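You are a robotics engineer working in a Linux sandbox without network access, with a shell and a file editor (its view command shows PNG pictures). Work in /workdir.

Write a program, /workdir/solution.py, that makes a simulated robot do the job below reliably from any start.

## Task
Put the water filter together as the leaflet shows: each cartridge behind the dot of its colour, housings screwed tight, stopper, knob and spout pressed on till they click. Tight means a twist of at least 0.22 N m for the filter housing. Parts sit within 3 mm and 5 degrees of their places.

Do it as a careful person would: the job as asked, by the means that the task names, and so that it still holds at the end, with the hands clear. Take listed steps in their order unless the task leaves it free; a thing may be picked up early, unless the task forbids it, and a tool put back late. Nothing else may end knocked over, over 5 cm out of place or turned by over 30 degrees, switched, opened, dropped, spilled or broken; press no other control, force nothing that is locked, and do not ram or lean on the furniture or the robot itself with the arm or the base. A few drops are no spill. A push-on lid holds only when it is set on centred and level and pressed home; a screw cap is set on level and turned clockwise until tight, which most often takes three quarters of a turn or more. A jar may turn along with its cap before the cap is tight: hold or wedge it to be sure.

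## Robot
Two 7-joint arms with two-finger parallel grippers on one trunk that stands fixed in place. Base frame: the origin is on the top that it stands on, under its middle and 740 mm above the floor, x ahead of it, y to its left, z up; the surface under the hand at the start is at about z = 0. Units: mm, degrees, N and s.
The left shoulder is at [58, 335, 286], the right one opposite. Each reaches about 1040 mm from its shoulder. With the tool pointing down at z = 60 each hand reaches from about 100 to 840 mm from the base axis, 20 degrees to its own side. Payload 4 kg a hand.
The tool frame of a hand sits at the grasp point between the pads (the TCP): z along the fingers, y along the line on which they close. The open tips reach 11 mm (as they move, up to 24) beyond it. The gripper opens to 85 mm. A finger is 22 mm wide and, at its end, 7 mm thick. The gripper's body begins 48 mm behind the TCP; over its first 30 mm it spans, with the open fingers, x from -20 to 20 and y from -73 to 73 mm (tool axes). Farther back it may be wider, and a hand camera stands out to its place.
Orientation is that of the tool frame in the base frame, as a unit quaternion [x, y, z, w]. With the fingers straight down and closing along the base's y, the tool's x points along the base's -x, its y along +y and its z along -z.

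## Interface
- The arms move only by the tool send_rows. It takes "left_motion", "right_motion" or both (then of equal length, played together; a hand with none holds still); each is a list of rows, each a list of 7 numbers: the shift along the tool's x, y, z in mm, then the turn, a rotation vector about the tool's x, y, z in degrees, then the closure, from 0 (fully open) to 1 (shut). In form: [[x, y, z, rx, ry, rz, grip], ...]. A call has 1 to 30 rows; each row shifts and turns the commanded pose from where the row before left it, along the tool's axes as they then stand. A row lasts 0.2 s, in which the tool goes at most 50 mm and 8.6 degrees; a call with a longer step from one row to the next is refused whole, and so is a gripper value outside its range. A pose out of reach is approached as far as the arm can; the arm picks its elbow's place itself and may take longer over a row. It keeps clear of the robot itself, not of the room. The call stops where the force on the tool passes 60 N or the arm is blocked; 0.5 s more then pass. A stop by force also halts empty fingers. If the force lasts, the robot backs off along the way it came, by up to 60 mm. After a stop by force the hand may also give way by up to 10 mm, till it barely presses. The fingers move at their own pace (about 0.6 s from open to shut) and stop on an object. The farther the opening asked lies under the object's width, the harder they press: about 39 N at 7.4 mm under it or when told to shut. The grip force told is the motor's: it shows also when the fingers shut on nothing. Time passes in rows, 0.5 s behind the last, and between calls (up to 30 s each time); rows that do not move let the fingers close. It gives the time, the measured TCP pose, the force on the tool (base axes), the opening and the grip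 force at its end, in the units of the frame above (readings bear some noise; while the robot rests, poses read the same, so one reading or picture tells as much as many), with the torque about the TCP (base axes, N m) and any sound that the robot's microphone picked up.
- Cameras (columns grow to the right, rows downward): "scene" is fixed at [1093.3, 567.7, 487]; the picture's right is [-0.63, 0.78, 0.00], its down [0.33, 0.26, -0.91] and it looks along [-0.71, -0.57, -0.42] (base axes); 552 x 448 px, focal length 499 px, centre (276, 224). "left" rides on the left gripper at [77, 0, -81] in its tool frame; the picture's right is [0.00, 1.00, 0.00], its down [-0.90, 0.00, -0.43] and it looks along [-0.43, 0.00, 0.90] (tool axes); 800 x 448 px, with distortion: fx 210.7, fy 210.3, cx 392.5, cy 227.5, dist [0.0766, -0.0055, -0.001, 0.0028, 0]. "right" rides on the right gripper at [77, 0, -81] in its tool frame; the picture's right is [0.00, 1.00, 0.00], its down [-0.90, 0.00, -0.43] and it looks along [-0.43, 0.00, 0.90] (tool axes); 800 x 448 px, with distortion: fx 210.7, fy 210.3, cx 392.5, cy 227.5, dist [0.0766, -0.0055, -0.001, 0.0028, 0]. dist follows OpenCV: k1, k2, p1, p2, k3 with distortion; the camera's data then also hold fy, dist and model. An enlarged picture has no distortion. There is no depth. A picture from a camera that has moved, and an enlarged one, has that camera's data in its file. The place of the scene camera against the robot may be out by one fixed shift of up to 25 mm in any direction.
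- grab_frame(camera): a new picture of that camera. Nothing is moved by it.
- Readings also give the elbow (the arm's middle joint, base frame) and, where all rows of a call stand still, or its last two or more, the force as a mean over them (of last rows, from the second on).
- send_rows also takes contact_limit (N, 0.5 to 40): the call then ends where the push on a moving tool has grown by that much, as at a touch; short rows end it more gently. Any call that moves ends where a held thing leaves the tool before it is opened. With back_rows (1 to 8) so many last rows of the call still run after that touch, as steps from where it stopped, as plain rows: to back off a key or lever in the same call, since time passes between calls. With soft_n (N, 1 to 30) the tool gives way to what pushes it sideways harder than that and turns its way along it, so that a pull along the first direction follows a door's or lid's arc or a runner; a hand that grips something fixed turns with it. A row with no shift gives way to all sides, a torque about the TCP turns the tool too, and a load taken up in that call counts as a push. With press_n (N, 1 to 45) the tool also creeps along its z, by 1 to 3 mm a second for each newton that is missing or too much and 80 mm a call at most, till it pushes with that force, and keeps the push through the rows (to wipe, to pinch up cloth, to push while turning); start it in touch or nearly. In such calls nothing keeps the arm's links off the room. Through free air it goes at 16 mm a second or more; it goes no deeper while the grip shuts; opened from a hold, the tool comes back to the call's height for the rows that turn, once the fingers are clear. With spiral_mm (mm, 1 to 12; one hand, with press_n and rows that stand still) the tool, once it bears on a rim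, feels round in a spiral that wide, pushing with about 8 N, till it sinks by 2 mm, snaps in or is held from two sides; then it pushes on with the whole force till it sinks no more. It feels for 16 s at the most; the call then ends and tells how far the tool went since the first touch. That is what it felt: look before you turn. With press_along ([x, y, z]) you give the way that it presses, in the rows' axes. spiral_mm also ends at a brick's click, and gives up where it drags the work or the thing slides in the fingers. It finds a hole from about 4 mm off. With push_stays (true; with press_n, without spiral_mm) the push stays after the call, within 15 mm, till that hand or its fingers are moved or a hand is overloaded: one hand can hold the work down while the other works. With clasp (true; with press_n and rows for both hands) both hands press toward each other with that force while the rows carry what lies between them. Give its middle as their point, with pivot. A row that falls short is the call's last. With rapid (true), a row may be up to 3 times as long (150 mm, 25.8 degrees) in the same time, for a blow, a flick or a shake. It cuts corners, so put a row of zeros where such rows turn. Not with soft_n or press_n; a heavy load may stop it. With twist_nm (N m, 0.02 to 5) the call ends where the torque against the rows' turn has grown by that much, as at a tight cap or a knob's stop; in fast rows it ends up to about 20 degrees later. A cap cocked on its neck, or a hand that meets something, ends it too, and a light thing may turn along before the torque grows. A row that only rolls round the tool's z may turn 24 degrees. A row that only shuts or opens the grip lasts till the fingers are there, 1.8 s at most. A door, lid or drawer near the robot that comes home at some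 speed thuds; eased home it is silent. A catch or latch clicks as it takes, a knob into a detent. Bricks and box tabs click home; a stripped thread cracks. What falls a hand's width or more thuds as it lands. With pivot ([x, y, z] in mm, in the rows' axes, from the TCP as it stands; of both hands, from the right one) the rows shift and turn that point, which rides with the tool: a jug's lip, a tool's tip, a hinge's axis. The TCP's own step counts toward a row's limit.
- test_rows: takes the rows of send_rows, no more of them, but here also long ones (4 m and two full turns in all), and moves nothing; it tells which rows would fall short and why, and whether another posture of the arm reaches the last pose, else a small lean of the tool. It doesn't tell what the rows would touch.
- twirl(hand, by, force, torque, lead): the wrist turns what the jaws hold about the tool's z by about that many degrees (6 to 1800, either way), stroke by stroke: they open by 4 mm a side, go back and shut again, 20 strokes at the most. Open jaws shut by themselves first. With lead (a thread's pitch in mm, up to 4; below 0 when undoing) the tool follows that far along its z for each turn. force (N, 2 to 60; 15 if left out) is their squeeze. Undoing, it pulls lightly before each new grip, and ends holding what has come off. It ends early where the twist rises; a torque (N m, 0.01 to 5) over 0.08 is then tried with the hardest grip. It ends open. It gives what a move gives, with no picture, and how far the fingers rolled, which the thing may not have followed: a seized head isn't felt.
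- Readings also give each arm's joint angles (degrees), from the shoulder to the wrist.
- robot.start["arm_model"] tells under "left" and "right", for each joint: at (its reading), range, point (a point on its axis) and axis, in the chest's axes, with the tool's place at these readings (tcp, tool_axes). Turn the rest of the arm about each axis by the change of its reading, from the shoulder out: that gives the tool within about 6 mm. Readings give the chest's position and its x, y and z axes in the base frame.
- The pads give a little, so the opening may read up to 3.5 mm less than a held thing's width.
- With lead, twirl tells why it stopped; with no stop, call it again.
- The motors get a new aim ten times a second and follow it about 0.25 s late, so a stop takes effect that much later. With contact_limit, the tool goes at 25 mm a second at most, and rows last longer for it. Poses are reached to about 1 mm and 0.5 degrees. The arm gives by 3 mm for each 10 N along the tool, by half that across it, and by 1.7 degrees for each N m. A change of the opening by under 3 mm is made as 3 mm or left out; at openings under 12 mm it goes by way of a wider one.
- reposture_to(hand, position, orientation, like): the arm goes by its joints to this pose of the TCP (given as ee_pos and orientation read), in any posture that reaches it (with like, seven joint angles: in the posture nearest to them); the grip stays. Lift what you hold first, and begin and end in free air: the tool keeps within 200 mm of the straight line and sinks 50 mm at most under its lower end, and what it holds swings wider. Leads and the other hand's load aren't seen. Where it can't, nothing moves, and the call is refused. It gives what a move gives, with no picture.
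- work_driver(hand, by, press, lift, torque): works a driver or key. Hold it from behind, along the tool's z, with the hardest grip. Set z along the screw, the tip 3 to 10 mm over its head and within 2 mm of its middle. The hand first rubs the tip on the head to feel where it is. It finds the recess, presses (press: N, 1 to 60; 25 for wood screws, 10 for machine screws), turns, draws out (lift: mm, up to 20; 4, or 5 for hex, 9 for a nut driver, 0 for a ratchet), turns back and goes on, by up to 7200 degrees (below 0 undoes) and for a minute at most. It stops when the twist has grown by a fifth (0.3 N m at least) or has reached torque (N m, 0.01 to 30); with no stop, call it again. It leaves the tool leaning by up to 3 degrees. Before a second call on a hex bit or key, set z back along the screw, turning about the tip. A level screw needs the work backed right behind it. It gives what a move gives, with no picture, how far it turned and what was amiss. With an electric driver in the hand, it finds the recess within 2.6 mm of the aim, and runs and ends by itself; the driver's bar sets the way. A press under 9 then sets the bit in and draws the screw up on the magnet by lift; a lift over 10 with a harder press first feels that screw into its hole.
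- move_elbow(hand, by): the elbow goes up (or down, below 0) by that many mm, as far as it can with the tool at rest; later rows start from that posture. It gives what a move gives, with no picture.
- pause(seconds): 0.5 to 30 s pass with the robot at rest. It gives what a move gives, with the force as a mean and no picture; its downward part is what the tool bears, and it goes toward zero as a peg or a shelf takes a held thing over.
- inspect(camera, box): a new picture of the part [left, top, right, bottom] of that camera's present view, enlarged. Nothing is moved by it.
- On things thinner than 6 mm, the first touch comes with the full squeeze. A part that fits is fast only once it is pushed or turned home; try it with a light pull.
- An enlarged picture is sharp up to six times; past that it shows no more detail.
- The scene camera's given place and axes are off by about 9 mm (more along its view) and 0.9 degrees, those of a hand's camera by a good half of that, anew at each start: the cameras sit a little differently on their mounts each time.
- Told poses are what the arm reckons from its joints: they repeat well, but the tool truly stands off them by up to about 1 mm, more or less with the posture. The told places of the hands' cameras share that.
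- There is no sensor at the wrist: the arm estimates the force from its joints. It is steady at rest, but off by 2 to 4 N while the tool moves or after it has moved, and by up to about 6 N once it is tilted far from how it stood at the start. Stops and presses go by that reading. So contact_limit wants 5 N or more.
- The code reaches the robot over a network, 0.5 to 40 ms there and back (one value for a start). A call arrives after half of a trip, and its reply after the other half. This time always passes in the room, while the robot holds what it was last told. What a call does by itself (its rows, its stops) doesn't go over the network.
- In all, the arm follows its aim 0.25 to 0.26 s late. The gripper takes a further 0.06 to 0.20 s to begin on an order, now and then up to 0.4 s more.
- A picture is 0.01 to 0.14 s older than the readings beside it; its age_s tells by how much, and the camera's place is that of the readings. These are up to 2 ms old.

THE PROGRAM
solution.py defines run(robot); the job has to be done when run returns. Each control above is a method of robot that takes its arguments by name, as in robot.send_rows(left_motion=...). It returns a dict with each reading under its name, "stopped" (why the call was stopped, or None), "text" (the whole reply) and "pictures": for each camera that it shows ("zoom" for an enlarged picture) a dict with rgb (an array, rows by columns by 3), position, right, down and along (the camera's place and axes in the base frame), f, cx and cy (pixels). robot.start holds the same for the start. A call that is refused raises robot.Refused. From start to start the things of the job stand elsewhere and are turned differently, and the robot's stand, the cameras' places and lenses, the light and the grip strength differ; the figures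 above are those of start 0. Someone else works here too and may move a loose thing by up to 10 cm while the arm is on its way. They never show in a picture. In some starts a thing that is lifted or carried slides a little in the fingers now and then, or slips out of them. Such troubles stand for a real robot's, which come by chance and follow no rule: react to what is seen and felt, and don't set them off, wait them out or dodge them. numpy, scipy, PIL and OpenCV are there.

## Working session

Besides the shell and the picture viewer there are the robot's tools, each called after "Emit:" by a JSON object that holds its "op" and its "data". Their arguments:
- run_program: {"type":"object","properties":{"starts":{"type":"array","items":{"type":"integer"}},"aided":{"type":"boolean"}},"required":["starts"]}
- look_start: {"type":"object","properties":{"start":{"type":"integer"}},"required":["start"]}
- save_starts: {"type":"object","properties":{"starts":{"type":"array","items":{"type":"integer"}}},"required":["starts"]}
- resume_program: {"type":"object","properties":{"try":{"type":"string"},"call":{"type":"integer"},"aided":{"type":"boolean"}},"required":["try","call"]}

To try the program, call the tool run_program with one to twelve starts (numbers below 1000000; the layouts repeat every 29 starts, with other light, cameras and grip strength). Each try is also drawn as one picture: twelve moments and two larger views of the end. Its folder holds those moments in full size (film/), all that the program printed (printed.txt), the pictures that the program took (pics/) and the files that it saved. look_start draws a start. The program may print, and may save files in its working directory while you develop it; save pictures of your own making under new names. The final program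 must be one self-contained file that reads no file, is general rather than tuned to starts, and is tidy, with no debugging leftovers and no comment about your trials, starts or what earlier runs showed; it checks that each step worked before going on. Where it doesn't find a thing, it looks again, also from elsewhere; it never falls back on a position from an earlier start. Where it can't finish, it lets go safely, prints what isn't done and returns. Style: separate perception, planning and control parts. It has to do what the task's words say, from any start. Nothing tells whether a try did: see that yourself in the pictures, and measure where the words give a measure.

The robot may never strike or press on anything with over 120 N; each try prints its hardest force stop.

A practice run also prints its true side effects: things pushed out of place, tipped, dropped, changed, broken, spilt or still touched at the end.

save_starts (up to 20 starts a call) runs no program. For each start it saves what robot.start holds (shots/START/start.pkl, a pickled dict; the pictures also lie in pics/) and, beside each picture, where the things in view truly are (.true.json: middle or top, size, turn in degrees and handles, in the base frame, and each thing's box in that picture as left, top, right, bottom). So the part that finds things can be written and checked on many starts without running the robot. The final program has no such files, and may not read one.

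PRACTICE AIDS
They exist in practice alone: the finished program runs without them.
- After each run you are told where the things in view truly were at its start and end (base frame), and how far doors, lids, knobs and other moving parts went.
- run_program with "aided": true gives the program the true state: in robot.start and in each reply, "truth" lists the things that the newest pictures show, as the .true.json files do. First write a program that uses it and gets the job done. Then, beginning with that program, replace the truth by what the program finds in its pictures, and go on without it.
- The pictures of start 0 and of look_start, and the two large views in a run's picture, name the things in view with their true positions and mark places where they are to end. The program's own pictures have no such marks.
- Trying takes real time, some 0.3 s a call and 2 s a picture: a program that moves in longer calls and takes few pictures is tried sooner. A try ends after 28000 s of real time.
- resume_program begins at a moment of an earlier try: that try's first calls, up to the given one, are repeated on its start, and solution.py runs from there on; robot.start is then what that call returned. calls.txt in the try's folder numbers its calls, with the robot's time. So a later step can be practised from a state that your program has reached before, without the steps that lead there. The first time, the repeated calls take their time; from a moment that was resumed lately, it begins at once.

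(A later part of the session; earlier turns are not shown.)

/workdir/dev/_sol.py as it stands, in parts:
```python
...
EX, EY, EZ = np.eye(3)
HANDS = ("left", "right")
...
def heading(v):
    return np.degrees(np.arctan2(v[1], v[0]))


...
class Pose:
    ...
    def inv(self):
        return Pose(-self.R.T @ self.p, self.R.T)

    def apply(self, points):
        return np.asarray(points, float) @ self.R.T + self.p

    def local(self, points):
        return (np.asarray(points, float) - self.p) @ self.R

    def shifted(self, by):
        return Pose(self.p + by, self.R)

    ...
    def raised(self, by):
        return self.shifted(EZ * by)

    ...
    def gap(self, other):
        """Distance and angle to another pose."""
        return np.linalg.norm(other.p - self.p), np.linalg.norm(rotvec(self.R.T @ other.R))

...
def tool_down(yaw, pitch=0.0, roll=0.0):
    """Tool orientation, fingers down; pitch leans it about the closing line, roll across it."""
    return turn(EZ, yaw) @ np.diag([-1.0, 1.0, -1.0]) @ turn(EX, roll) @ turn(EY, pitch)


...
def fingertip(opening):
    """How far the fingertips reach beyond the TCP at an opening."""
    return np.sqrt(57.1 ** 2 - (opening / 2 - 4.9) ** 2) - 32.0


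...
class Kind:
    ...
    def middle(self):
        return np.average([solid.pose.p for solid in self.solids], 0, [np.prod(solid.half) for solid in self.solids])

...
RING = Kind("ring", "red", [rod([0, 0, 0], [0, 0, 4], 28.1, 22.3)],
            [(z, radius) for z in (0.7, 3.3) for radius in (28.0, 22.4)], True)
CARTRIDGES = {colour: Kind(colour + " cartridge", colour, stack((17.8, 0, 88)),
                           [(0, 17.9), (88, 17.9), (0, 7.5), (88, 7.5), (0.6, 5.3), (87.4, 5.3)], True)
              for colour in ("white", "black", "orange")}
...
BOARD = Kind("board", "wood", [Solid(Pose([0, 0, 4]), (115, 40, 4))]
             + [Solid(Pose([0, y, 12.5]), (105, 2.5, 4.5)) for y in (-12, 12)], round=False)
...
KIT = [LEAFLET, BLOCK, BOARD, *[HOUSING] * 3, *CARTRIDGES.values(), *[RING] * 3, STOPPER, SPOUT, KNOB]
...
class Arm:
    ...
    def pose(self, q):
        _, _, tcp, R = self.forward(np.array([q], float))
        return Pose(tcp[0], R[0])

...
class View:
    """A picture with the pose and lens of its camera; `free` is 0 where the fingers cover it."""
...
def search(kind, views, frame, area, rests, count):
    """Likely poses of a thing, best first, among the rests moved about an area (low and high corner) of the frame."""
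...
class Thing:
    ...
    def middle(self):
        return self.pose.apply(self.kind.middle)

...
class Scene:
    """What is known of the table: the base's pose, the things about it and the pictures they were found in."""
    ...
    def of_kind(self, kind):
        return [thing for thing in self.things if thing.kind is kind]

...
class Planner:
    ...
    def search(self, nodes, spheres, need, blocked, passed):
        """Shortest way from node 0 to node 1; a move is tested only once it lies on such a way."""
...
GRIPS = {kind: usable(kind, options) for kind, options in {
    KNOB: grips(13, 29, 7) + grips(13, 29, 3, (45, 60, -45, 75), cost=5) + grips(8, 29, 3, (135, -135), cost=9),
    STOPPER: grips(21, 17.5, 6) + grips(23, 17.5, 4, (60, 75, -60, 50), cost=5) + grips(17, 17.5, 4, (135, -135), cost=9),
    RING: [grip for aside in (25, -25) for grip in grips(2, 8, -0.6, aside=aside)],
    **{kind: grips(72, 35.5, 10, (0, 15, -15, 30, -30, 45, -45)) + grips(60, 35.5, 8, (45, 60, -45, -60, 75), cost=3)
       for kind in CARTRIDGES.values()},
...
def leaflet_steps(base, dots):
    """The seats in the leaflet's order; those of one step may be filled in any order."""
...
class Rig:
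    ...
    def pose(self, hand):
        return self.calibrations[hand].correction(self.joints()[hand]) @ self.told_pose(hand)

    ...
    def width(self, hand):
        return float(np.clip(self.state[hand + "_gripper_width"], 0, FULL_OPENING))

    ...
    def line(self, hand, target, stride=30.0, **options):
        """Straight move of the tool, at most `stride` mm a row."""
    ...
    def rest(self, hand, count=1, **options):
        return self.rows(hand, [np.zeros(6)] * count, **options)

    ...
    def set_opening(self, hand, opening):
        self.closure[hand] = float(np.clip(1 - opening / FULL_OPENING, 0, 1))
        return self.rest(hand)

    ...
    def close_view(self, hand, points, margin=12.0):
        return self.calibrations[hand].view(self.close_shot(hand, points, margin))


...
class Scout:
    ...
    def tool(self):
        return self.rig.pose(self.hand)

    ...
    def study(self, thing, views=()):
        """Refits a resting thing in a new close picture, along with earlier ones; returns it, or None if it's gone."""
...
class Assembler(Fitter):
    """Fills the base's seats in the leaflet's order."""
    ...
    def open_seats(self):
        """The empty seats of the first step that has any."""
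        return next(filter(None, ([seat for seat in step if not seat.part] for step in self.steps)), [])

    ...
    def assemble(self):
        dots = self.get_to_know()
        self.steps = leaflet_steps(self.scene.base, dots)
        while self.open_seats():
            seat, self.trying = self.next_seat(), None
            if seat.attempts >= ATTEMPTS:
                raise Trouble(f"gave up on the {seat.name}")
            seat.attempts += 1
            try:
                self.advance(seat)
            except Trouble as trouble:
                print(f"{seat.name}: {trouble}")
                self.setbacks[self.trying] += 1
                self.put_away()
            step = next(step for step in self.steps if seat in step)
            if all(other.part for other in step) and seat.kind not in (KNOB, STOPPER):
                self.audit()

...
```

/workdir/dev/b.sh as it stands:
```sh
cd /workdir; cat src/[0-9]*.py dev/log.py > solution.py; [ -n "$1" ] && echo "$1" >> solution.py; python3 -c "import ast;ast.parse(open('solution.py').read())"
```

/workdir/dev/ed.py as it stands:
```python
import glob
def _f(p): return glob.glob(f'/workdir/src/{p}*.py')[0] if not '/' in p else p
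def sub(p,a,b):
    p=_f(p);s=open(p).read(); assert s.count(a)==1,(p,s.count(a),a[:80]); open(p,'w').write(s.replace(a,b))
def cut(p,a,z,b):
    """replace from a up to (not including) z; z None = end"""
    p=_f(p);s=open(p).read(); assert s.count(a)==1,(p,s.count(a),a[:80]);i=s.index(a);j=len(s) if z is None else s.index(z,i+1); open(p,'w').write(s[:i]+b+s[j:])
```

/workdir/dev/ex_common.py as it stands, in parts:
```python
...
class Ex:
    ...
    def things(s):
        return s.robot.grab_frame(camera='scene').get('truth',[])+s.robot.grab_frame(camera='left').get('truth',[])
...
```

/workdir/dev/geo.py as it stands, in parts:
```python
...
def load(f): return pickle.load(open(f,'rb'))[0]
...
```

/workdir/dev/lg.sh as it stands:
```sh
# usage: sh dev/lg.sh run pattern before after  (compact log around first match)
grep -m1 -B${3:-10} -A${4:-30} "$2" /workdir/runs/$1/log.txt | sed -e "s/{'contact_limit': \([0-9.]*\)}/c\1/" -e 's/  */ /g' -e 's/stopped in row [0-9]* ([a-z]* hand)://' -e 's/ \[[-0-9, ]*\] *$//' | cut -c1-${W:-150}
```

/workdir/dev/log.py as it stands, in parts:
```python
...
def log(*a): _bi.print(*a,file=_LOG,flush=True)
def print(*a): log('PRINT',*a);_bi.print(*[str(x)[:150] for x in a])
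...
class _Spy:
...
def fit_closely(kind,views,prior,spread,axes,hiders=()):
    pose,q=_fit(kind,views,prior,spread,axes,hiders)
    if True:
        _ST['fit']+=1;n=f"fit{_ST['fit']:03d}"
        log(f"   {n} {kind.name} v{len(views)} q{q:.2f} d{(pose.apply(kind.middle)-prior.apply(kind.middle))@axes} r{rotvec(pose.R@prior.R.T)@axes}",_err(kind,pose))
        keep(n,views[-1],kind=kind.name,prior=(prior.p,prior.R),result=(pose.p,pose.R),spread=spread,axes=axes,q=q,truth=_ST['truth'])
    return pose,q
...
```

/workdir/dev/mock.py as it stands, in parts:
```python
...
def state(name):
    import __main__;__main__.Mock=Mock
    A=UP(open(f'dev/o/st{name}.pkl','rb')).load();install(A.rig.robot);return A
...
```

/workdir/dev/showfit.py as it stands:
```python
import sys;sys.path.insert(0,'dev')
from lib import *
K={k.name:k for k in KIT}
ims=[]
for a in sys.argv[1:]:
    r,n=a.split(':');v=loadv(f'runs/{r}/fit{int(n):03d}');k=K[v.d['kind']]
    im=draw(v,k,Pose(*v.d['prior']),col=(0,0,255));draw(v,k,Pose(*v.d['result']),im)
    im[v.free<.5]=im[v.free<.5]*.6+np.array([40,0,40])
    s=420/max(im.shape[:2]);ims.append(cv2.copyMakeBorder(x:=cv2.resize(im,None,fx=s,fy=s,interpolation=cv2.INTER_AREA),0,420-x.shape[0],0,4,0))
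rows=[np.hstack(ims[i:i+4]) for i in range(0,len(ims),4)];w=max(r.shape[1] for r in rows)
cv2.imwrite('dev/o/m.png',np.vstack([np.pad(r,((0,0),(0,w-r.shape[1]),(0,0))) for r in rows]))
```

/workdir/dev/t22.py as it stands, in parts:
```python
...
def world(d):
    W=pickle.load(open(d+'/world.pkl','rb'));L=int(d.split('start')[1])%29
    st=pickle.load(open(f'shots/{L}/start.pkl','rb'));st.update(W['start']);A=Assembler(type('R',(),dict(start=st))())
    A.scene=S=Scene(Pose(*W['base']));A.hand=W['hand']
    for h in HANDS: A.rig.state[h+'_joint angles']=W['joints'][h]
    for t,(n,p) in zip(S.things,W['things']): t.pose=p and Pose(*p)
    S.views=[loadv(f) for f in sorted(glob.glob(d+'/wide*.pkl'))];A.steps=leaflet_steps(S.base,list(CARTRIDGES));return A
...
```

```bash
cd /workdir; cat >> dev/log.py <<'EOF'
# state dumps at each step, and resuming from them
_KS=list(dict.fromkeys(KIT));_GS=[g for k in GRIPS.values() for g in k]
def _dump(s):
    th=s.scene.things;P=lambda p:p and (p.p,p.R)
    _pickle.dump(dict(things=[(P(t.pose),t.mounted) for t in th],seats=[(x.name,x.part and th.index(x.part),x.attempts) for st in s.steps for x in st],base=P(s.scene.base),hand=s.hand,closure=s.rig.closure,
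        cal={h:(c.errors,c.gains) for h,c in s.rig.calibrations.items()},last={th.index(t):p for t,p in s.last_seen.items()},start=_ST.setdefault('start',None) or _ST.update(start=dict(s.rig.robot.start)) or _ST['start'] if not _ST.get('dumped') else None),open(f"state{_ST['n']}.pkl",'wb'));_ST['dumped']=1
_adv=Assembler.advance
def _adv2(s,seat): log('STATE',_ST['n']);_dump(s);return _adv(s,seat)
Assembler.advance=_adv2
def _loadv(f):
    d=_pickle.load(open(f,'rb'));return View(cv2.imdecode(d['png'],1)[...,::-1].astype(np.float32),Pose(*d['pose']),d['focal'],d['centre'],d['dist'],cv2.imdecode(d['mask'],0).astype(np.float32))
def restore(robot,run_dir,call=None):
    import glob,os,re
    d='/workdir/runs/'+run_dir;now=robot.start;spy=_Spy(robot);W=_pickle.load(open(d+'/world.pkl','rb'))
    S=[_pickle.load(open(f,'rb')) for f in glob.glob(d+'/state*.pkl')]
    spy.start=next((x['start'] for x in S if x['start']),None) or {**_pickle.load(open(f"/workdir/shots/{int(d.split('start')[1])%29}/start.pkl",'rb')),**W['start']}
    A=Assembler(spy);A.rig.state={**spy.start,**now};A.scene=sc=Scene(Pose(*W['base']));sc.views=[_loadv(f) for f in glob.glob(d+'/wide*.pkl')]
    if call is None:
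        for t,(n,p) in zip(sc.things,W['things']): t.pose=p and Pose(*p)
        for h,e in eval(re.search(r'\nbase .*?(\{.*\})',open(d+'/log.txt').read()).group(1)).items(): A.rig.calibrations[h].errors=np.array(e)
        A.steps=leaflet_steps(sc.base,list(CARTRIDGES));A.rig.closure={h:1-A.rig.width(h)/85 for h in HANDS};return A
    s=_pickle.load(open(f'{d}/state{call}.pkl','rb'));A.hand=s['hand'];A.rig.closure=s['closure'];_ST['n']=call
    for t,(p,m) in zip(sc.things,s['things']): t.pose,t.mounted=p and Pose(*p),m
    for h,(e,g) in s['cal'].items(): A.rig.calibrations[h].errors,A.rig.calibrations[h].gains=e,g
    A.steps=leaflet_steps(sc.base,[n.split()[0] for n,_,_ in s['seats'][5:8]]);A.last_seen={sc.things[i]:p for i,p in s['last'].items()}
    for x,(n,p,a) in zip(sum(A.steps,[]),s['seats']): x.part,x.attempts=p and sc.things[p],max(a-1,0)
    return A
def go_on(run_dir,call,until=None):
    """run the job on from a dumped state; stop once the named seat is filled"""
    def run(robot):
        try:
            A=restore(robot,run_dir,call)
            if until: A.steps=A.steps[:1+next(i for i,st in enumerate(A.steps) if any(until in x.name for x in st))];A.audit=lambda:None
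            for stage in (A.fill_seats,A.leave):
                try: stage()
                except Trouble as t: print('Stopped:',t)
            print('open:',[x.name for x in A.open_seats()])
        except Exception as e: log(_tb.format_exc());_bi.print('CRASH',repr(e)[:200])
        finally: log('END cpu %.0f'%(_time.process_time()-_T0))
    return run
EOF
cat > dev/e1.py <<'EOF'
from ed import *
sub('50','''        self.steps = leaflet_steps(self.scene.base, dots)
        while''','''        self.steps = leaflet_steps(self.scene.base, dots)
        self.fill_seats()

    def fill_seats(self):
        while''')
EOF
PYTHONPATH=dev python3 dev/e1.py
cat > dev/p1.py <<'EOF'
def run(robot):
  try:
    A=restore(robot,'020_start88');A.hand=h='left';rig=A.rig;ring=max(A.scene.of_kind(RING),key=lambda t:t.middle[0])
    ring.pose=ring.pose.shifted([-5,4.5,0]);A.study(ring);board=A.scene.of_kind(BOARD)[0]
    R=min((tool_down(heading(board.pose.R[:,0])+y) for y in(0,180)),key=lambda R:Pose(np.zeros(3),R).gap(A.tool)[1]);log('turn',Pose(np.zeros(3),R).gap(A.tool))
    aim=Pose(ring.middle+EZ*(fingertip(56)-6),R);rig.set_opening(h,72);rig.line(h,aim.raised(60));rig.line(h,aim.raised(10),8);rig.line(h,aim,3);rig.line(h,aim,3);A.study(ring)
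    def pic(tag):
        v=rig.close_view(h,(A.tool@held).apply(RING.hull),16);P,q=fit_closely(RING,[v],A.tool@held,[1,1,1,1,1,0],np.eye(3));log(tag,rig.state[h+'_gripper_width'],rig.state[h+'_gripper_force'],[t for t in _ST['truth'] if t['name']=='sealing ring' and t['centre'][0]>700])
    held=aim.inv()@ring.pose
    for w in (58,54.5,51):
        rig.set_opening(h,w);rig.rest(h,2);pic(f'close {w}')
        rig.line(h,aim.raised(40),10);pic('lifted');rig.line(h,aim,5)
    rig.set_opening(h,30);rig.rest(h,3);pic('30');rig.set_opening(h,70);rig.line(h,aim.raised(40),10);held=A.tool.inv()@ring.pose;pic('open')
  except Exception as e: log(_tb.format_exc());print('CRASH',e)
EOF
sh dev/b.sh "$(cat dev/p1.py)"
```

```text
(no output)
```

Emit:
{"op": "resume_program", "data": {"try": "020_start88", "call": 183, "aided": true}}

```text
start 88: the program ran to its end; ended at 327 s after 31 calls; force stops 0; side effects: none; picture: runs/021_start88/film.png
truly, at the start (base frame, mm): sealing ring middle [762.0, 108.0, 19.0], turned -175.0 degrees; white cartridge middle [714.0, -39.0, 44.0], turned -172.0 degrees; sealing ring middle [684.0, 102.0, 19.0], turned -175.0 degrees; black cartridge middle [735.0, -112.0, 44.0], turned 8.0 degrees; sealing ring middle [606.0, 96.0, 19.0], turned -175.0 degrees; orange cartridge middle [934.0, 83.0, 44.0], turned -131.0 degrees; filter housing middle [278.0, 10.0, 62.0], turned 164.0 degrees; filter housing middle [274.0, -84.0, 62.0], turned 175.0 degrees; filter housing middle [155.0, -1.0, 62.0], turned -148.0 degrees; filter spout middle [254.0, 117.0, 73.0], turned 173.0 degrees; drain stopper middle [341.0, 106.0, 25.0], turned 173.0 degrees; tap knob middle [499.0, 90.0, 11.0], turned 54.0 degrees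; filter leaflet middle [451.0, -265.0, 133.0], turned -170.0 degrees; ribbed board middle [684.0, 102.0, 9.0], turned -175.0 degrees; small block middle [306.0, 111.0, 11.0], turned 173.0 degrees
truly, at the end (base frame, mm): sealing ring middle [763.0, 89.0, 16.0], turned -172.0 degrees; white cartridge middle [714.0, -39.0, 44.0], turned -172.0 degrees; sealing ring middle [525.0, -49.0, 32.0], turned 173.0 degrees; black cartridge middle [735.0, -112.0, 44.0], turned 8.0 degrees; sealing ring middle [615.0, -51.0, 32.0], turned 172.0 degrees; orange cartridge middle [934.0, 83.0, 44.0], turned -131.0 degrees; filter housing middle [278.0, 10.0, 62.0], turned 164.0 degrees; filter housing middle [274.0, -84.0, 62.0], turned 175.0 degrees; filter housing middle [155.0, -1.0, 62.0], turned -148.0 degrees; filter spout middle [255.0, 117.0, 73.0], turned 172.0 degrees; drain stopper middle [570.0, 8.0, 34.0], turned 142.0 degrees; tap knob middle [365.0, 1.0, 41.0], turned 54.0 degrees; ribbed board middle [681.0, 101.0, 9.0], turned -172.0 degrees
```

```bash
cd /workdir; grep -v "^ *#" runs/021_start88/log.txt | sed -e 's/  */ /g' -e "s/'name': 'sealing ring', //" -e "s/'box.*//" | cut -c1-210; python3 dev/showfit.py $(for i in 3 4 6 8 9 10; do echo 021_start88:$i; done)
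```

```text
 fit001 ring v1 q0.49 d[0.5 1.4 0.1] r[ 0. -0. 0.] err[1.2 0.9 0.3] tilt 0/0
turn (np.float64(756.4255782466586), np.float64(70.33119380996213))
 fit002 ring v1 q0.69 d[ 0.2 -1.6 -0.1] r[-0. 0. 0.] err[ 1.5 -0.7 0.2] tilt 0/0
 fit003 ring v1 q0.57 d[ 0.1 1.3 -1.2] r[0.2 0.3 0. ] err[ 1.9 -0.7 -0.4] tilt 0/0
close 58 58.1 0.1 [{'centre': [757.0, 115.0, 19.0], 'size': [56.0, 56.0, 4.0], 'yaw': -171.0, 'tilt': 0, 'foot_top_z': [17.0, 21.0]}]
 fit004 ring v1 q0.04 d[-0.1 0.7 0.2] r[-0. -0. 0.] err[ 0.8 -0.2 39.9] tilt 0/0
lifted 58.1 0.1 [{'centre': [757.0, 115.0, 19.0], 'size': [56.0, 56.0, 4.0], 'yaw': -171.0, 'tilt': 0, 'foot_top_z': [17.0, 21.0]}]
 fit005 ring v1 q0.61 d[ 1. 1.6 -3.2] r[-0.3 -0.3 -0. ] err[ 3.7 0.1 -2.4] tilt 0/0
close 54.5 54.3 0.7 [{'centre': [757.0, 114.0, 19.0], 'size': [56.0, 56.0, 4.0], 'yaw': -171.0, 'tilt': 0, 'foot_top_z': [17.0, 21.0]}]
 fit006 ring v1 q0.04 d[0.6 1.1 0.4] r[-0.1 0. -0. ] err[ 0.9 0.8 40.6] tilt 0/0
lifted 54.0 0.0 [{'centre': [757.0, 114.0, 19.0], 'size': [56.0, 56.0, 4.0], 'yaw': -171.0, 'tilt': 0, 'foot_top_z': [17.0, 21.0]}]
 fit007 ring v1 q0.38 d[ 0.4 0.9 -0. ] r[ 0.1 -0.1 0. ] err[ 2. 1. -0.6] tilt 0/0
close 51 51.3 1.0 [{'centre': [757.0, 113.0, 19.0], 'size': [56.0, 56.0, 4.0], 'yaw': -171.0, 'tilt': 0, 'foot_top_z': [17.0, 21.0]}]
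 fit008 ring v1 q0.02 d[ 0.1 0.2 -0.1] r[ 0.1 0.1 -0. ] err[ 0.3 -1. 40.3] tilt 0/0
lifted 51.3 0.0 [{'centre': [758.0, 114.0, 19.0], 'size': [56.0, 56.0, 4.0], 'yaw': -169.0, 'tilt': 0, 'foot_top_z': [17.0, 21.0]}]
 fit009 ring v1 q0.20 d[ -0.1 -12. -0.2] r[-0.2 -0. -0. ] err[-2.4 11.2 9.3] tilt 1/21
30 30.0 0.2 [{'centre': [763.0, 89.0, 16.0], 'size': [56.0, 56.0, 4.0], 'yaw': -172.0, 'tilt': 21, 'foot_top_z': [5.0, 28.0]}]
 fit010 ring v1 q0.06 d[0.2 0.1 0. ] r[-0. 0. 0.] err[-4.3 24.4 3.2] tilt 0/21
open 69.9 0.1 [{'centre': [763.0, 89.0, 16.0], 'size': [56.0, 56.0, 4.0], 'yaw': -172.0, 'tilt': 21, 'foot_top_z': [5.0, 28.0]}]
```

View /workdir/dev/o/m.png

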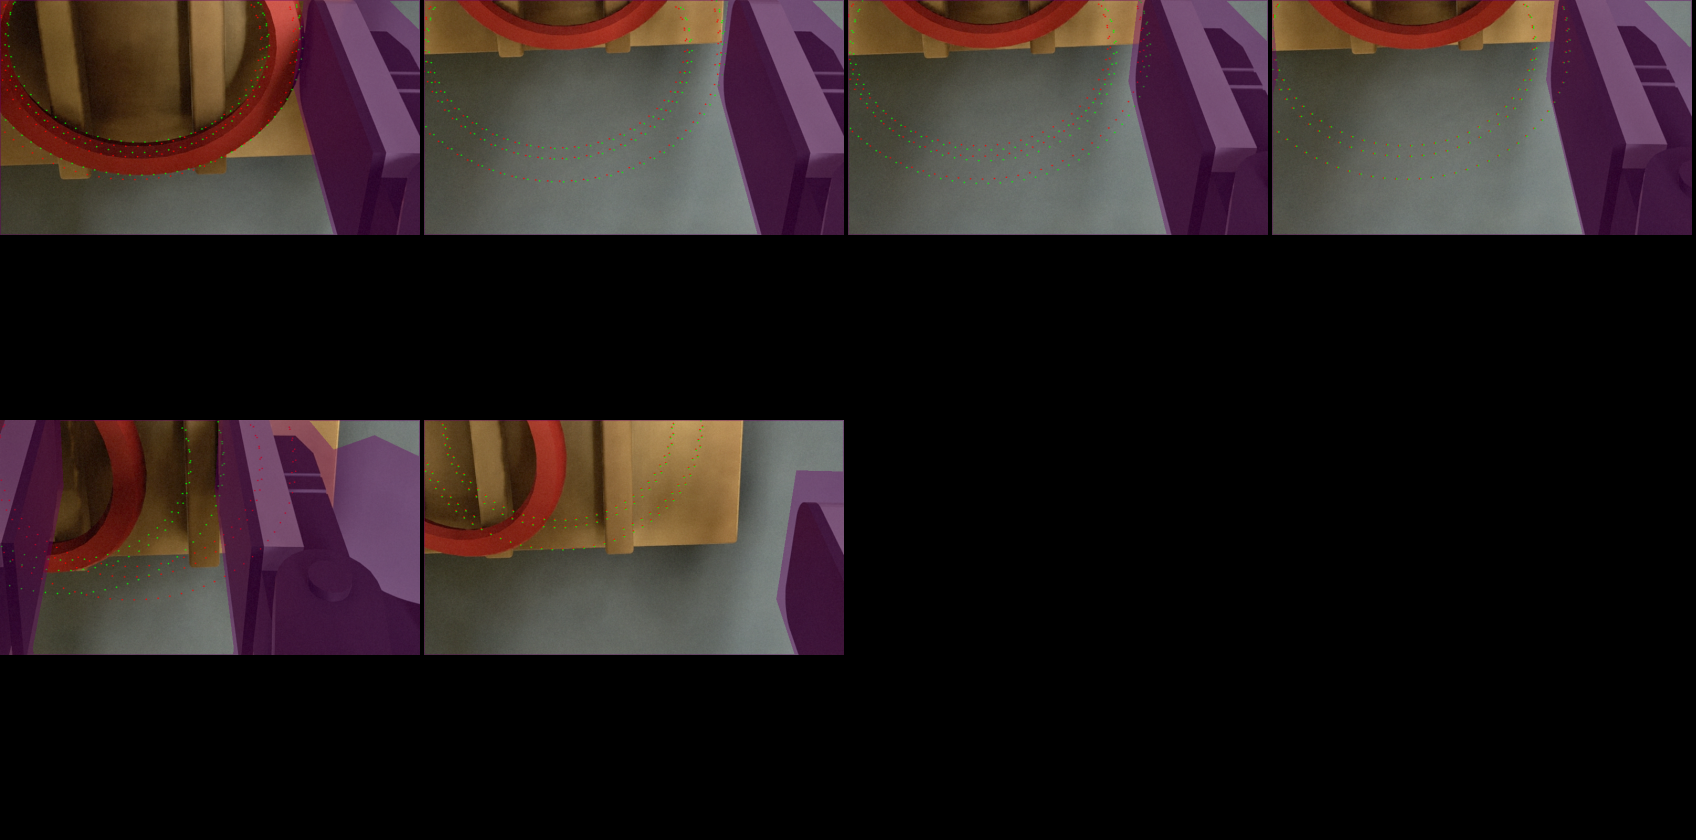

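```bash
cd /workdir; grep "^ *#" runs/021_start88/log.txt | sed -e 's/  */ /g' | cut -c1-120 | head -18; python3 dev/showfit.py $(for i in 2 5 7; do echo 021_start88:$i; done)
```

```text
 #2 294s send l [738.9, 115.8, 115.1] F[-2.7, -1.6, 0.1] w71.8 
 #3 298s send l [755.9, 115.3, 93.6] F[-1.8, -1.9, -0.4] w71.8 
 #4 300s send l [758.7, 114.3, 45.0] F[-1.4, -1.7, 0.7] w71.8 
 #5 302s send l [759.4, 114.9, 33.9] F[-1.1, -1.7, 0.8] w71.8 
 #6 303s send l [758.5, 114.5, 35.3] F[-0.5, -1.1, -0.2] w71.8 
 #8 304s send l [758.7, 114.7, 34.8] F[-1.7, -2.0, 1.1] w58.1 
 #9 305s send l [758.8, 114.7, 34.9] F[-1.9, -2.0, 1.1] w58.1 
 #11 306s send l [757.8, 115.7, 73.8] F[-1.4, -1.2, 0.1] w58.1 
 #13 309s send l [759.5, 113.8, 35.8] F[-2.5, -0.9, 0.4] w58.1 
 #14 310s send l [759.7, 114.1, 35.0] F[-1.0, -1.4, 0.3] w54.7 
 #15 311s send l [759.7, 114.1, 34.9] F[-1.1, -1.4, 0.2] w54.3 
 #17 312s send l [757.2, 115.3, 74.4] F[-1.6, -1.6, -0.4] w54.0 
 #19 315s send l [758.7, 114.5, 33.5] F[-1.6, -1.0, 0.9] w54.3 
 #20 317s send l [758.7, 114.7, 33.5] F[-1.8, -1.1, 0.6] w51.3 
 #21 318s send l [758.7, 114.7, 33.5] F[-1.9, -1.0, 0.5] w51.3 
 #23 319s send l [758.1, 114.5, 74.5] F[-2.6, -1.5, -1.1] w51.3 
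 #25 322s send l [759.4, 114.0, 40.9] F[-3.9, -0.7, 8.8] w52.1 
 #26 324s send l [760.6, 114.0, 40.6] F[-1.4, 0.5, 0.9] w30.0 stopped in row 1 (left hand): the held thing left the tool
```

View /workdir/dev/o/m.png

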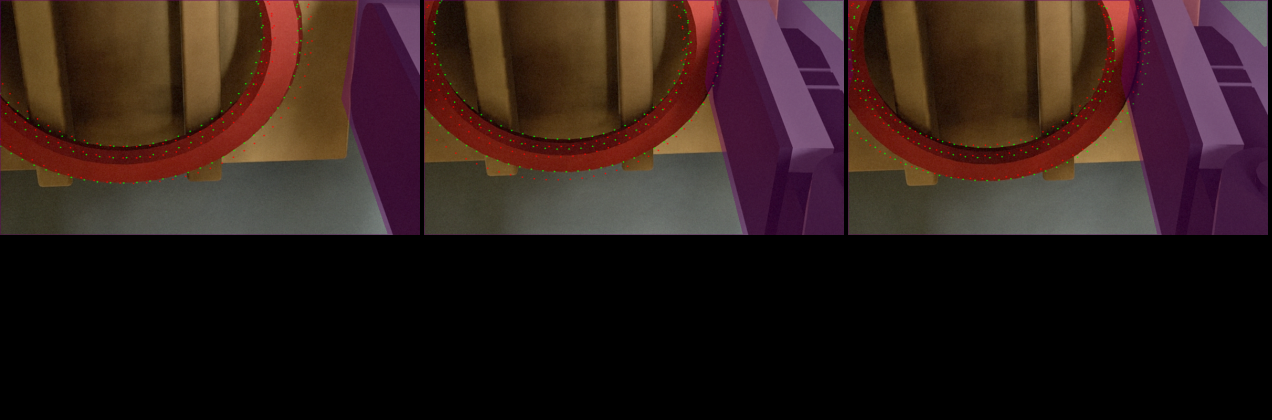

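Emit:
{"op": "save_starts", "data": {"starts": [88,91,103]}}

```text
shots/88: start.pkl, pics/000_scene.true.json, pics/000_right.true.json, pics/000_left.true.json
shots/91: start.pkl, pics/000_scene.true.json, pics/000_right.true.json, pics/000_left.true.json
shots/103: start.pkl, pics/000_scene.true.json, pics/000_right.true.json, pics/000_left.true.json
```

```bash
cd /workdir; sed -i "s|{int(d.split('start')\[1\])%29}/start.pkl|{d.split('start')[1]}/start.pkl|" dev/log.py; cat > dev/p1.py <<'EOF'
def run(robot):
  try:
    A=restore(robot,'020_start88');A.hand=h='left';rig=A.rig;ring=max(A.scene.of_kind(RING),key=lambda t:t.middle[0])
    ring.pose=ring.pose.shifted([-5,4.5,0]);R=A.tool.R;side=25*np.sign(A.tool.local(ring.middle)[1])
    tr=lambda:[(t['centre'],t['tilt']) for t in _ST['truth'] if t['name']=='sealing ring' and t['centre'][0]>700]
    for up in (0,-1,0,1.0,1.8,2.6,0):
        rig.set_opening(h,24);A.study(ring)
        aim=Pose(ring.pose.p*[1,1,0]+EZ*(17+fingertip(8)+up)-side*R[:,1],R);rig.line(h,aim.raised(25));rig.line(h,aim.raised(5),4);rig.line(h,aim,2);rig.line(h,aim,2)
        rig.set_opening(h,0);rig.rest(h);z=A.tool.p[2]-fingertip(8),rig.state[h+'_contact_force'][2];W=[rig.width(h)]
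        for t,s in (aim.raised(14),1.5),(aim.raised(40),20),(aim.shifted([-30,0,60]),30),(aim.raised(20),30): rig.line(h,t,s);W.append(rig.width(h))
        rig.close_view(h,ring.pose.raised(20).apply(RING.hull));log('RESULT',up,np.round(z,1),W,tr())
        rig.line(h,aim.raised(1),3);rig.set_opening(h,20);rig.line(h,aim.raised(60))
  except Exception as e: log(_tb.format_exc());print('CRASH',e)
EOF
sh dev/b.sh "$(cat dev/p1.py)"; grep -h "^   fit.* d\[" runs/020_start*/log.txt | wc -l
cat > dev/slides.py <<'EOF'
import sys,re,numpy as np
for d in sys.argv[1:]:
    L=open(d+'/log.txt').read().split('\n');o=[]
    for i,l in enumerate(L):
        if l.strip()=='> lower':
            F=[re.search(r'fit\d+ (\w+).*q([\d.]+) d\[(.*?)\].*err\[(.*?)\] tilt (\d+)/(\d+)',s) for s in L[i+1:i+3]];F=[f.groups() for f in F if f]
            if F: f=max(F,key=lambda f:f[1]);o.append(f"{f[0][:2]}{float(f[2].split()[2])-float(f[3].split()[2]):+.0f}"+(f"/{f[5]}°" if int(f[5])>2 else ''))
    print(d[5:],' '.join(o))
EOF
python3 dev/slides.py runs/020_* runs/019_start{90,92,103}
```

```text
529
020_start100 kn-1 st-1 ri-0 ri+1 ri+1/5° wh-1 bl-1 or-1 ho+1 ho+1 ho+1 ho+1 ho-1 sp+1
020_start103 kn-1 st-1 ri-0 ri-1 ri+0 wh-1 bl-1 or-3 ho+0 ho+1 ho+0
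020_start109 kn-1 st-1 ri-0 ri+0 ri-0 wh-1 bl-0 or-1 ho+2 ho-1 ho+1 ho+1 sp+1
020_start88 kn-1 st+0 ri-0 ri-0
020_start91 kn+0 st-0 ri+0 ri-0 ri-12/34°
020_start98 kn-0 st-1 ri+1 ri-0 ri+0 wh-0 bl-0 or-1 ho+0 ho+0 ho+2 ho+0 sp+3 sp+1
020_start99 kn-0 st-1 ri+1 ri-0 ri+2/4° wh-0 bl-0 or-0 ho+1 ho+0 ho+1 sp+3/3° sp+1
019_start90 kn+1 st-0 ri+0 ri+0 ri+0 wh-0 bl-1 or-0 ho+0 ho+1 ho+0/90° ho+2 ho+2 sp+1
019_start92 kn-1 st-0 ri-1 ri-0 ri-0 wh-1 bl-0 or-1 ho+1 ho+1 ho+1 ho-1 ho+1 sp+0
019_start103 kn+0 st-0 ri-1 ri-1 ri-1/3° wh-2 bl-1 or-2 ho+0 ho+0 ho+1
```

Emit:
{"op": "resume_program", "data": {"try": "020_start88", "call": 183, "aided": true}}

```text
start 88: the program ran to its end; ended at 411 s after 112 calls; force stops 0; side effects: none; picture: runs/023_start88/film.png
truly, at the start (base frame, mm): sealing ring middle [762.0, 108.0, 19.0], turned -175.0 degrees; white cartridge middle [714.0, -39.0, 44.0], turned -172.0 degrees; sealing ring middle [684.0, 102.0, 19.0], turned -175.0 degrees; black cartridge middle [735.0, -112.0, 44.0], turned 8.0 degrees; sealing ring middle [606.0, 96.0, 19.0], turned -175.0 degrees; orange cartridge middle [934.0, 83.0, 44.0], turned -131.0 degrees; filter housing middle [278.0, 10.0, 62.0], turned 164.0 degrees; filter housing middle [274.0, -84.0, 62.0], turned 175.0 degrees; filter housing middle [155.0, -1.0, 62.0], turned -148.0 degrees; filter spout middle [254.0, 117.0, 73.0], turned 173.0 degrees; drain stopper middle [341.0, 106.0, 25.0], turned 173.0 degrees; tap knob middle [499.0, 90.0, 11.0], turned 54.0 degrees; filter leaflet middle [451.0, -265.0, 133.0], turned -170.0 degrees; ribbed board middle [684.0, 102.0, 9.0], turned -175.0 degrees; small block middle [306.0, 111.0, 11.0], turned 173.0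 degrees
truly, at the end (base frame, mm): sealing ring middle [746.0, 114.0, 19.0], turned -179.0 degrees; white cartridge middle [714.0, -39.0, 44.0], turned -172.0 degrees; sealing ring middle [525.0, -49.0, 32.0], turned 173.0 degrees; black cartridge middle [735.0, -112.0, 44.0], turned 8.0 degrees; sealing ring middle [615.0, -51.0, 32.0], turned 172.0 degrees; orange cartridge middle [934.0, 83.0, 44.0], turned -131.0 degrees; filter housing middle [278.0, 10.0, 62.0], turned 164.0 degrees; filter housing middle [274.0, -84.0, 62.0], turned 175.0 degrees; filter housing middle [155.0, -1.0, 62.0], turned -148.0 degrees; filter spout middle [255.0, 117.0, 73.0], turned 172.0 degrees; drain stopper middle [570.0, 8.0, 34.0], turned 142.0 degrees; tap knob middle [365.0, 1.0, 41.0], turned 54.0 degrees; ribbed board middle [680.0, 102.0, 9.0], turned -172.0 degrees; small block middle [306.0, 111.0, 11.0], turned 172.0 degrees
```

```bash
cd /workdir; grep RESULT $(ls -d runs/* | tail -1)/log.txt
```

```text
RESULT 0 [19.2  1.8] [0.0, 0.0, 0.0, 0.0, 0.0] [([757.0, 115.0, 19.0], 0)]
RESULT -1 [15.7  0.7] [8.0, 8.0, 0.0, 0.0, 0.0] [([751.0, 120.0, 19.0], 0)]
RESULT 0 [17.   0.2] [7.2, 7.2, 7.2, 7.2, 7.2] [([747.0, 120.0, 39.0], 1)]
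RESULT 1.0 [19.2  2.7] [0.0, 0.0, 0.0, 0.0, 0.0] [([747.0, 116.0, 19.0], 0)]
RESULT 1.8 [19.4  0.4] [0.0, 0.0, 0.0, 0.0, 0.0] [([748.0, 115.0, 19.0], 0)]
RESULT 2.6 [19.6 -0.6] [0.0, 0.0, 0.0, 0.0, 0.0] [([748.0, 115.0, 19.0], 0)]
RESULT 0 [16.8  0.8] [7.2, 7.2, 7.2, 7.2, 7.2] [([747.0, 115.0, 39.0], 2)]
```

```bash
cd /workdir; W=200 sh dev/lg.sh 020_start103 "advance spout" 0 75 | grep -v "^ #.*repo\|c8.0 *$\|w85\|back_off\|put_away\|> plan\|plan none"; echo; W=200 sh dev/lg.sh 020_start109 "housing is a little" 4 32 | grep -v "^ #.*repo\|c8.0 *$\|w85\|back_off\|put_away\|> plan\|plan none"; sh dev/lg.sh 020_start99 "no clear way" 7 0
```

```text
> advance spout
 < plan left cost 42 gripcost 32 z[-0.0, -1.0, 0.0] open 25.2 in[ 0.7 7.8 69.6] lift[ 0. 0. 40.] q[ 36. 22. 39. 135. -37. 34. -117.] to [178.4 158.6 17.7] cpu 2
 > regrip spout left
 > take spout
 #394 795s send l [384.3, -51.0, 241.7] F[0.7, -0.2, -2.0] w25.5 
 #396 804s send l [336.9, 265.5, 97.1] F[1.2, -0.1, -0.1] w25.5 
 fit074 spout v1 q0.74 d[-1.2 -1. 0.8] r[-0.1 -0.3 -0.9] err[ 0.7 -0.8 -0. ] tilt 96/96 yaw -174/-174.0
 #399 805s send l [336.7, 264.4, 96.2] F[1.3, 1.0, -0.7] w25.5 
 fit075 spout v1 q0.90 d[0.4 0.4 0.2] r[-1.1 1.7 0.2] err[ 0.3 -0.4 0.3] tilt 95/96 yaw -174/-174.0
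 fit076 spout v2 q0.79 d[-0.1 0. -1. ] r[ 0.9 -0.2 -0.3] err[ 0.4 -0.3 1.1] tilt 96/96 yaw -174/-174.0
 #404 813s send l [336.5, 256.3, 28.0] F[1.2, 1.6, 0.3] w14.0 
 #405 814s send l [336.5, 256.3, 28.0] F[1.3, 1.5, 0.7] w14.0 
 #406 815s send l [336.5, 256.3, 28.0] F[1.1, 1.6, -0.6] w24.8 
PRINT spout: the spout is not between the fingers as it should be
 #407 817s send l [336.2, 259.8, 58.0] F[0.8, -1.5, -0.2] w24.8 c20 
> advance spout
 > seek spout
 find spout [(0.62, [335.0, 204.0, 11.0], 96)] cpu 20
 < seek cpu 22
 < plan right cost 40 gripcost 32 z[-0.0, -1.0, 0.0] open 25.2 in[-2.5 7.1 69.6] lift[ 0. 0. 40.] q[ 77. 65. 33. 41. -25. 84. 93.] to [178.4 158.6 17.7] cpu 2
 > regrip spout right
 > take spout
 #416 858s send r [251.9, -328.7, 753.1] F[2.3, -0.9, 1.6] w25.5 
 #420 866s send r [333.5, 267.8, 97.1] F[0.9, 0.2, 0.9] w25.5 
 fit077 spout v1 q0.76 d[-0.7 -1.2 0.6] r[0.4 3.8 0.1] err[ 0.6 -1.7 0.4] tilt 96/96 yaw -175/-175.0
 #423 867s send r [335.6, 268.1, 97.1] F[1.5, 1.7, 1.3] w25.5 
 fit078 spout v1 q0.90 d[ 0.4 -0.4 0.7] r[-1. -0.5 0.5] err[ 0.3 -2.1 -0.1] tilt 95/96 yaw -175/-175.0
 fit079 spout v2 q0.79 d[-0.2 0.6 -1. ] r[ 0.5 0.9 -0.7] err[ 0.4 -1.6 0.9] tilt 96/96 yaw -175/-175.0
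 #428 874s send r [338.6, 259.5, 27.4] F[-0.1, 0.0, 0.7] w14.0 
 #429 875s send r [338.6, 259.5, 27.4] F[0.1, 0.0, 0.5] w14.0 
 #430 876s send r [338.6, 259.5, 27.4] F[-0.1, -0.1, 0.5] w25.3 
PRINT spout: the spout is not between the fingers as it should be
 #431 878s send r [339.3, 263.1, 57.2] F[1.3, -1.3, -0.4] w25.3 c20 
> advance spout
 > seek spout
 find spout [(0.67, [336.0, 206.0, 12.0], 96)] cpu 20
 < seek cpu 21

 #394 719s send r [411.5, -540.4, 86.3] F[1.7, -0.6, -0.7] w68.8 
 fit071 housing v1 q0.43 d[-1.2 6.9 -2.2] r[-5.3 -0. 0.4] err[27.3 -1.9 3.4] tilt 86/91
PRINT housing behind the orange dot: the housing is a little off where it was
> advance housing behind the orange dot
 < plan right cost 13 gripcost 10 z[-0.87, 0.0, -0.5] open 68.6 in[30.1 -3.8 63.1] lift[ 0. 0. 40.] q[-13. 45. 21. 88. -5. 73. 27.] to [ 345.5 -470.4 0.2] cpu 2
 > regrip housing right
 > take housing
 #397 723s send r [411.5, -540.4, 86.3] F[1.7, -0.6, -0.6] w68.8 
 #399 725s send r [400.8, -541.1, 102.6] F[1.7, 1.0, 0.3] w68.8 
 fit072 housing v1 q0.31 d[-0.4 -0.1 -1.6] r[-1.4 0. -0.5] err[27. -2.2 5.1] tilt 84/91
 #402 726s send r [399.9, -540.1, 104.1] F[1.0, 0.4, -0.9] w68.8 
 fit073 housing v1 q0.41 d[-0.1 -2.7 2.8] r[-1.4 -0. -0.2] err[24.6 -2. 2.2] tilt 83/91
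 fit074 housing v2 q0.32 d[-0.2 0.1 -0.3] r[ 0.3 -0. -0.3] err[24.6 -2.1 2.5] tilt 83/91
 #408 735s send r [367.5, -537.3, 39.1] F[0.6, 0.2, -0.2] w56.9 
 #409 736s send r [367.5, -537.3, 39.1] F[0.7, 0.2, 0.5] w56.9 
 #410 736s send r [367.5, -537.3, 39.1] F[0.9, 0.3, -0.2] w68.8 
PRINT housing behind the orange dot: the housing is not between the fingers as it should be
 #411 738s send r [379.3, -537.9, 67.0] F[-0.4, 2.4, -1.7] w68.8 c20 
> advance housing behind the orange dot
 > seek housing
> audit
> put_away
 > back_off
 #461 886s repo r [369.4, -329.5, 452.1] F[2.0, 3.1, -0.3] w18.9 [0, 0, 0, 80, 0, 100, 90] dq 12
 #462 887s repo r [369.4, -329.3, 452.2] F[2.0, 3.1, -0.3] w18.9 [0, 0, 0, 80, 0, 100, 90] dq 12
 #463 888s repo r [369.4, -329.3, 452.2] F[2.1, 3.1, -0.3] w18.9 [0, 0, 0, 80, 0, 100, 90] dq 12
 #464 890s repo r [369.3, -329.3, 452.2] F[2.0, 3.2, -0.3] w18.9 [0, 0, 0, 80, 0, 100, 90] dq 12
PRINT Stopped: no clear way for the right arm
```

```bash
cd /workdir; cat > dev/qs.py <<'EOF'
import sys,re,numpy as np,collections
D=collections.defaultdict(list)
for d in sys.argv[1:]:
    ctx=''
    for l in open(d+'/log.txt'):
        s=l.strip()
        if s.startswith('> '): ctx=s.split()[1];n=0
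        m=re.search(r'(fit\d+) (\w+).* v(\d) q([\d.]+) d.*err\[(.*?)\] tilt (\d+)/(\d+)',s)
        if m and m[3]=='1' and ctx in('take','sits_home'):
            n+=1;e=np.linalg.norm(np.array(m[5].split(),float));bad=e>3.5 or abs(int(m[6])%180-int(m[7]))%177>6 and abs(180-int(m[6])-int(m[7]))>6
            D[ctx+(str(min(n,2)) if ctx=='take' else ''),m[2],'BAD' if bad else 'ok'].append(float(m[4]))
for k in sorted(D): v=sorted(D[k]);print(*k,len(v),v[:4],'med',np.median(v),'max',v[-1])
EOF
python3 dev/qs.py runs/020_* runs/019_start{90,92,103}
```

```text
sits_home black ok 16 [0.78, 0.82, 0.84, 0.84] med 0.86 max 0.9
sits_home housing ok 24 [0.62, 0.67, 0.67, 0.68] med 0.705 max 0.82
sits_home knob ok 10 [0.66, 0.66, 0.66, 0.67] med 0.68 max 0.94
sits_home orange ok 16 [0.85, 0.85, 0.88, 0.88] med 0.89 max 0.98
sits_home ring ok 76 [0.44, 0.52, 0.56, 0.58] med 0.81 max 0.96
sits_home spout ok 6 [0.69, 0.72, 0.72, 0.73] med 0.725 max 0.73
sits_home stopper ok 10 [0.66, 0.68, 0.7, 0.73] med 0.735 max 0.83
sits_home white ok 16 [0.62, 0.7, 0.73, 0.75] med 0.81 max 0.95
take1 black ok 8 [0.82, 0.85, 0.86, 0.86] med 0.865 max 0.91
take1 housing BAD 2 [0.31, 0.43] med 0.37 max 0.43
take1 housing ok 37 [0.59, 0.6, 0.65, 0.67] med 0.74 max 0.84
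take1 knob ok 10 [0.66, 0.67, 0.69, 0.7] med 0.705 max 0.92
take1 orange ok 8 [0.91, 0.92, 0.93, 0.95] med 0.955 max 0.98
take1 ring BAD 4 [0.55, 0.58, 0.62, 0.62] med 0.6 max 0.62
take1 ring ok 33 [0.69, 0.71, 0.72, 0.72] med 0.76 max 0.78
take1 spout BAD 2 [0.53, 0.58] med 0.5549999999999999 max 0.58
take1 spout ok 16 [0.5, 0.56, 0.59, 0.6] med 0.665 max 0.76
take1 stopper BAD 2 [0.38, 0.39] med 0.385 max 0.39
take1 stopper ok 10 [0.71, 0.74, 0.75, 0.75] med 0.765 max 0.9
take1 white ok 8 [0.82, 0.87, 0.88, 0.91] med 0.91 max 0.95
take2 black ok 8 [0.75, 0.75, 0.8, 0.83] med 0.83 max 0.89
take2 housing BAD 1 [0.41] med 0.41 max 0.41
take2 housing ok 37 [0.44, 0.44, 0.53, 0.56] med 0.72 max 0.85
take2 knob ok 10 [0.67, 0.72, 0.75, 0.76] med 0.785 max 0.82
take2 orange ok 8 [0.88, 0.88, 0.88, 0.88] med 0.9 max 0.93
take2 ring BAD 4 [0.48, 0.59, 0.61, 0.63] med 0.6 max 0.63
take2 ring ok 31 [0.62, 0.64, 0.65, 0.66] med 0.72 max 0.78
take2 spout BAD 3 [0.55, 0.57, 0.63] med 0.57 max 0.63
take2 spout ok 15 [0.58, 0.6, 0.61, 0.62] med 0.74 max 0.91
take2 stopper ok 11 [0.67, 0.69, 0.7, 0.7] med 0.73 max 0.76
take2 white ok 8 [0.83, 0.84, 0.85, 0.86] med 0.86 max 0.88
```

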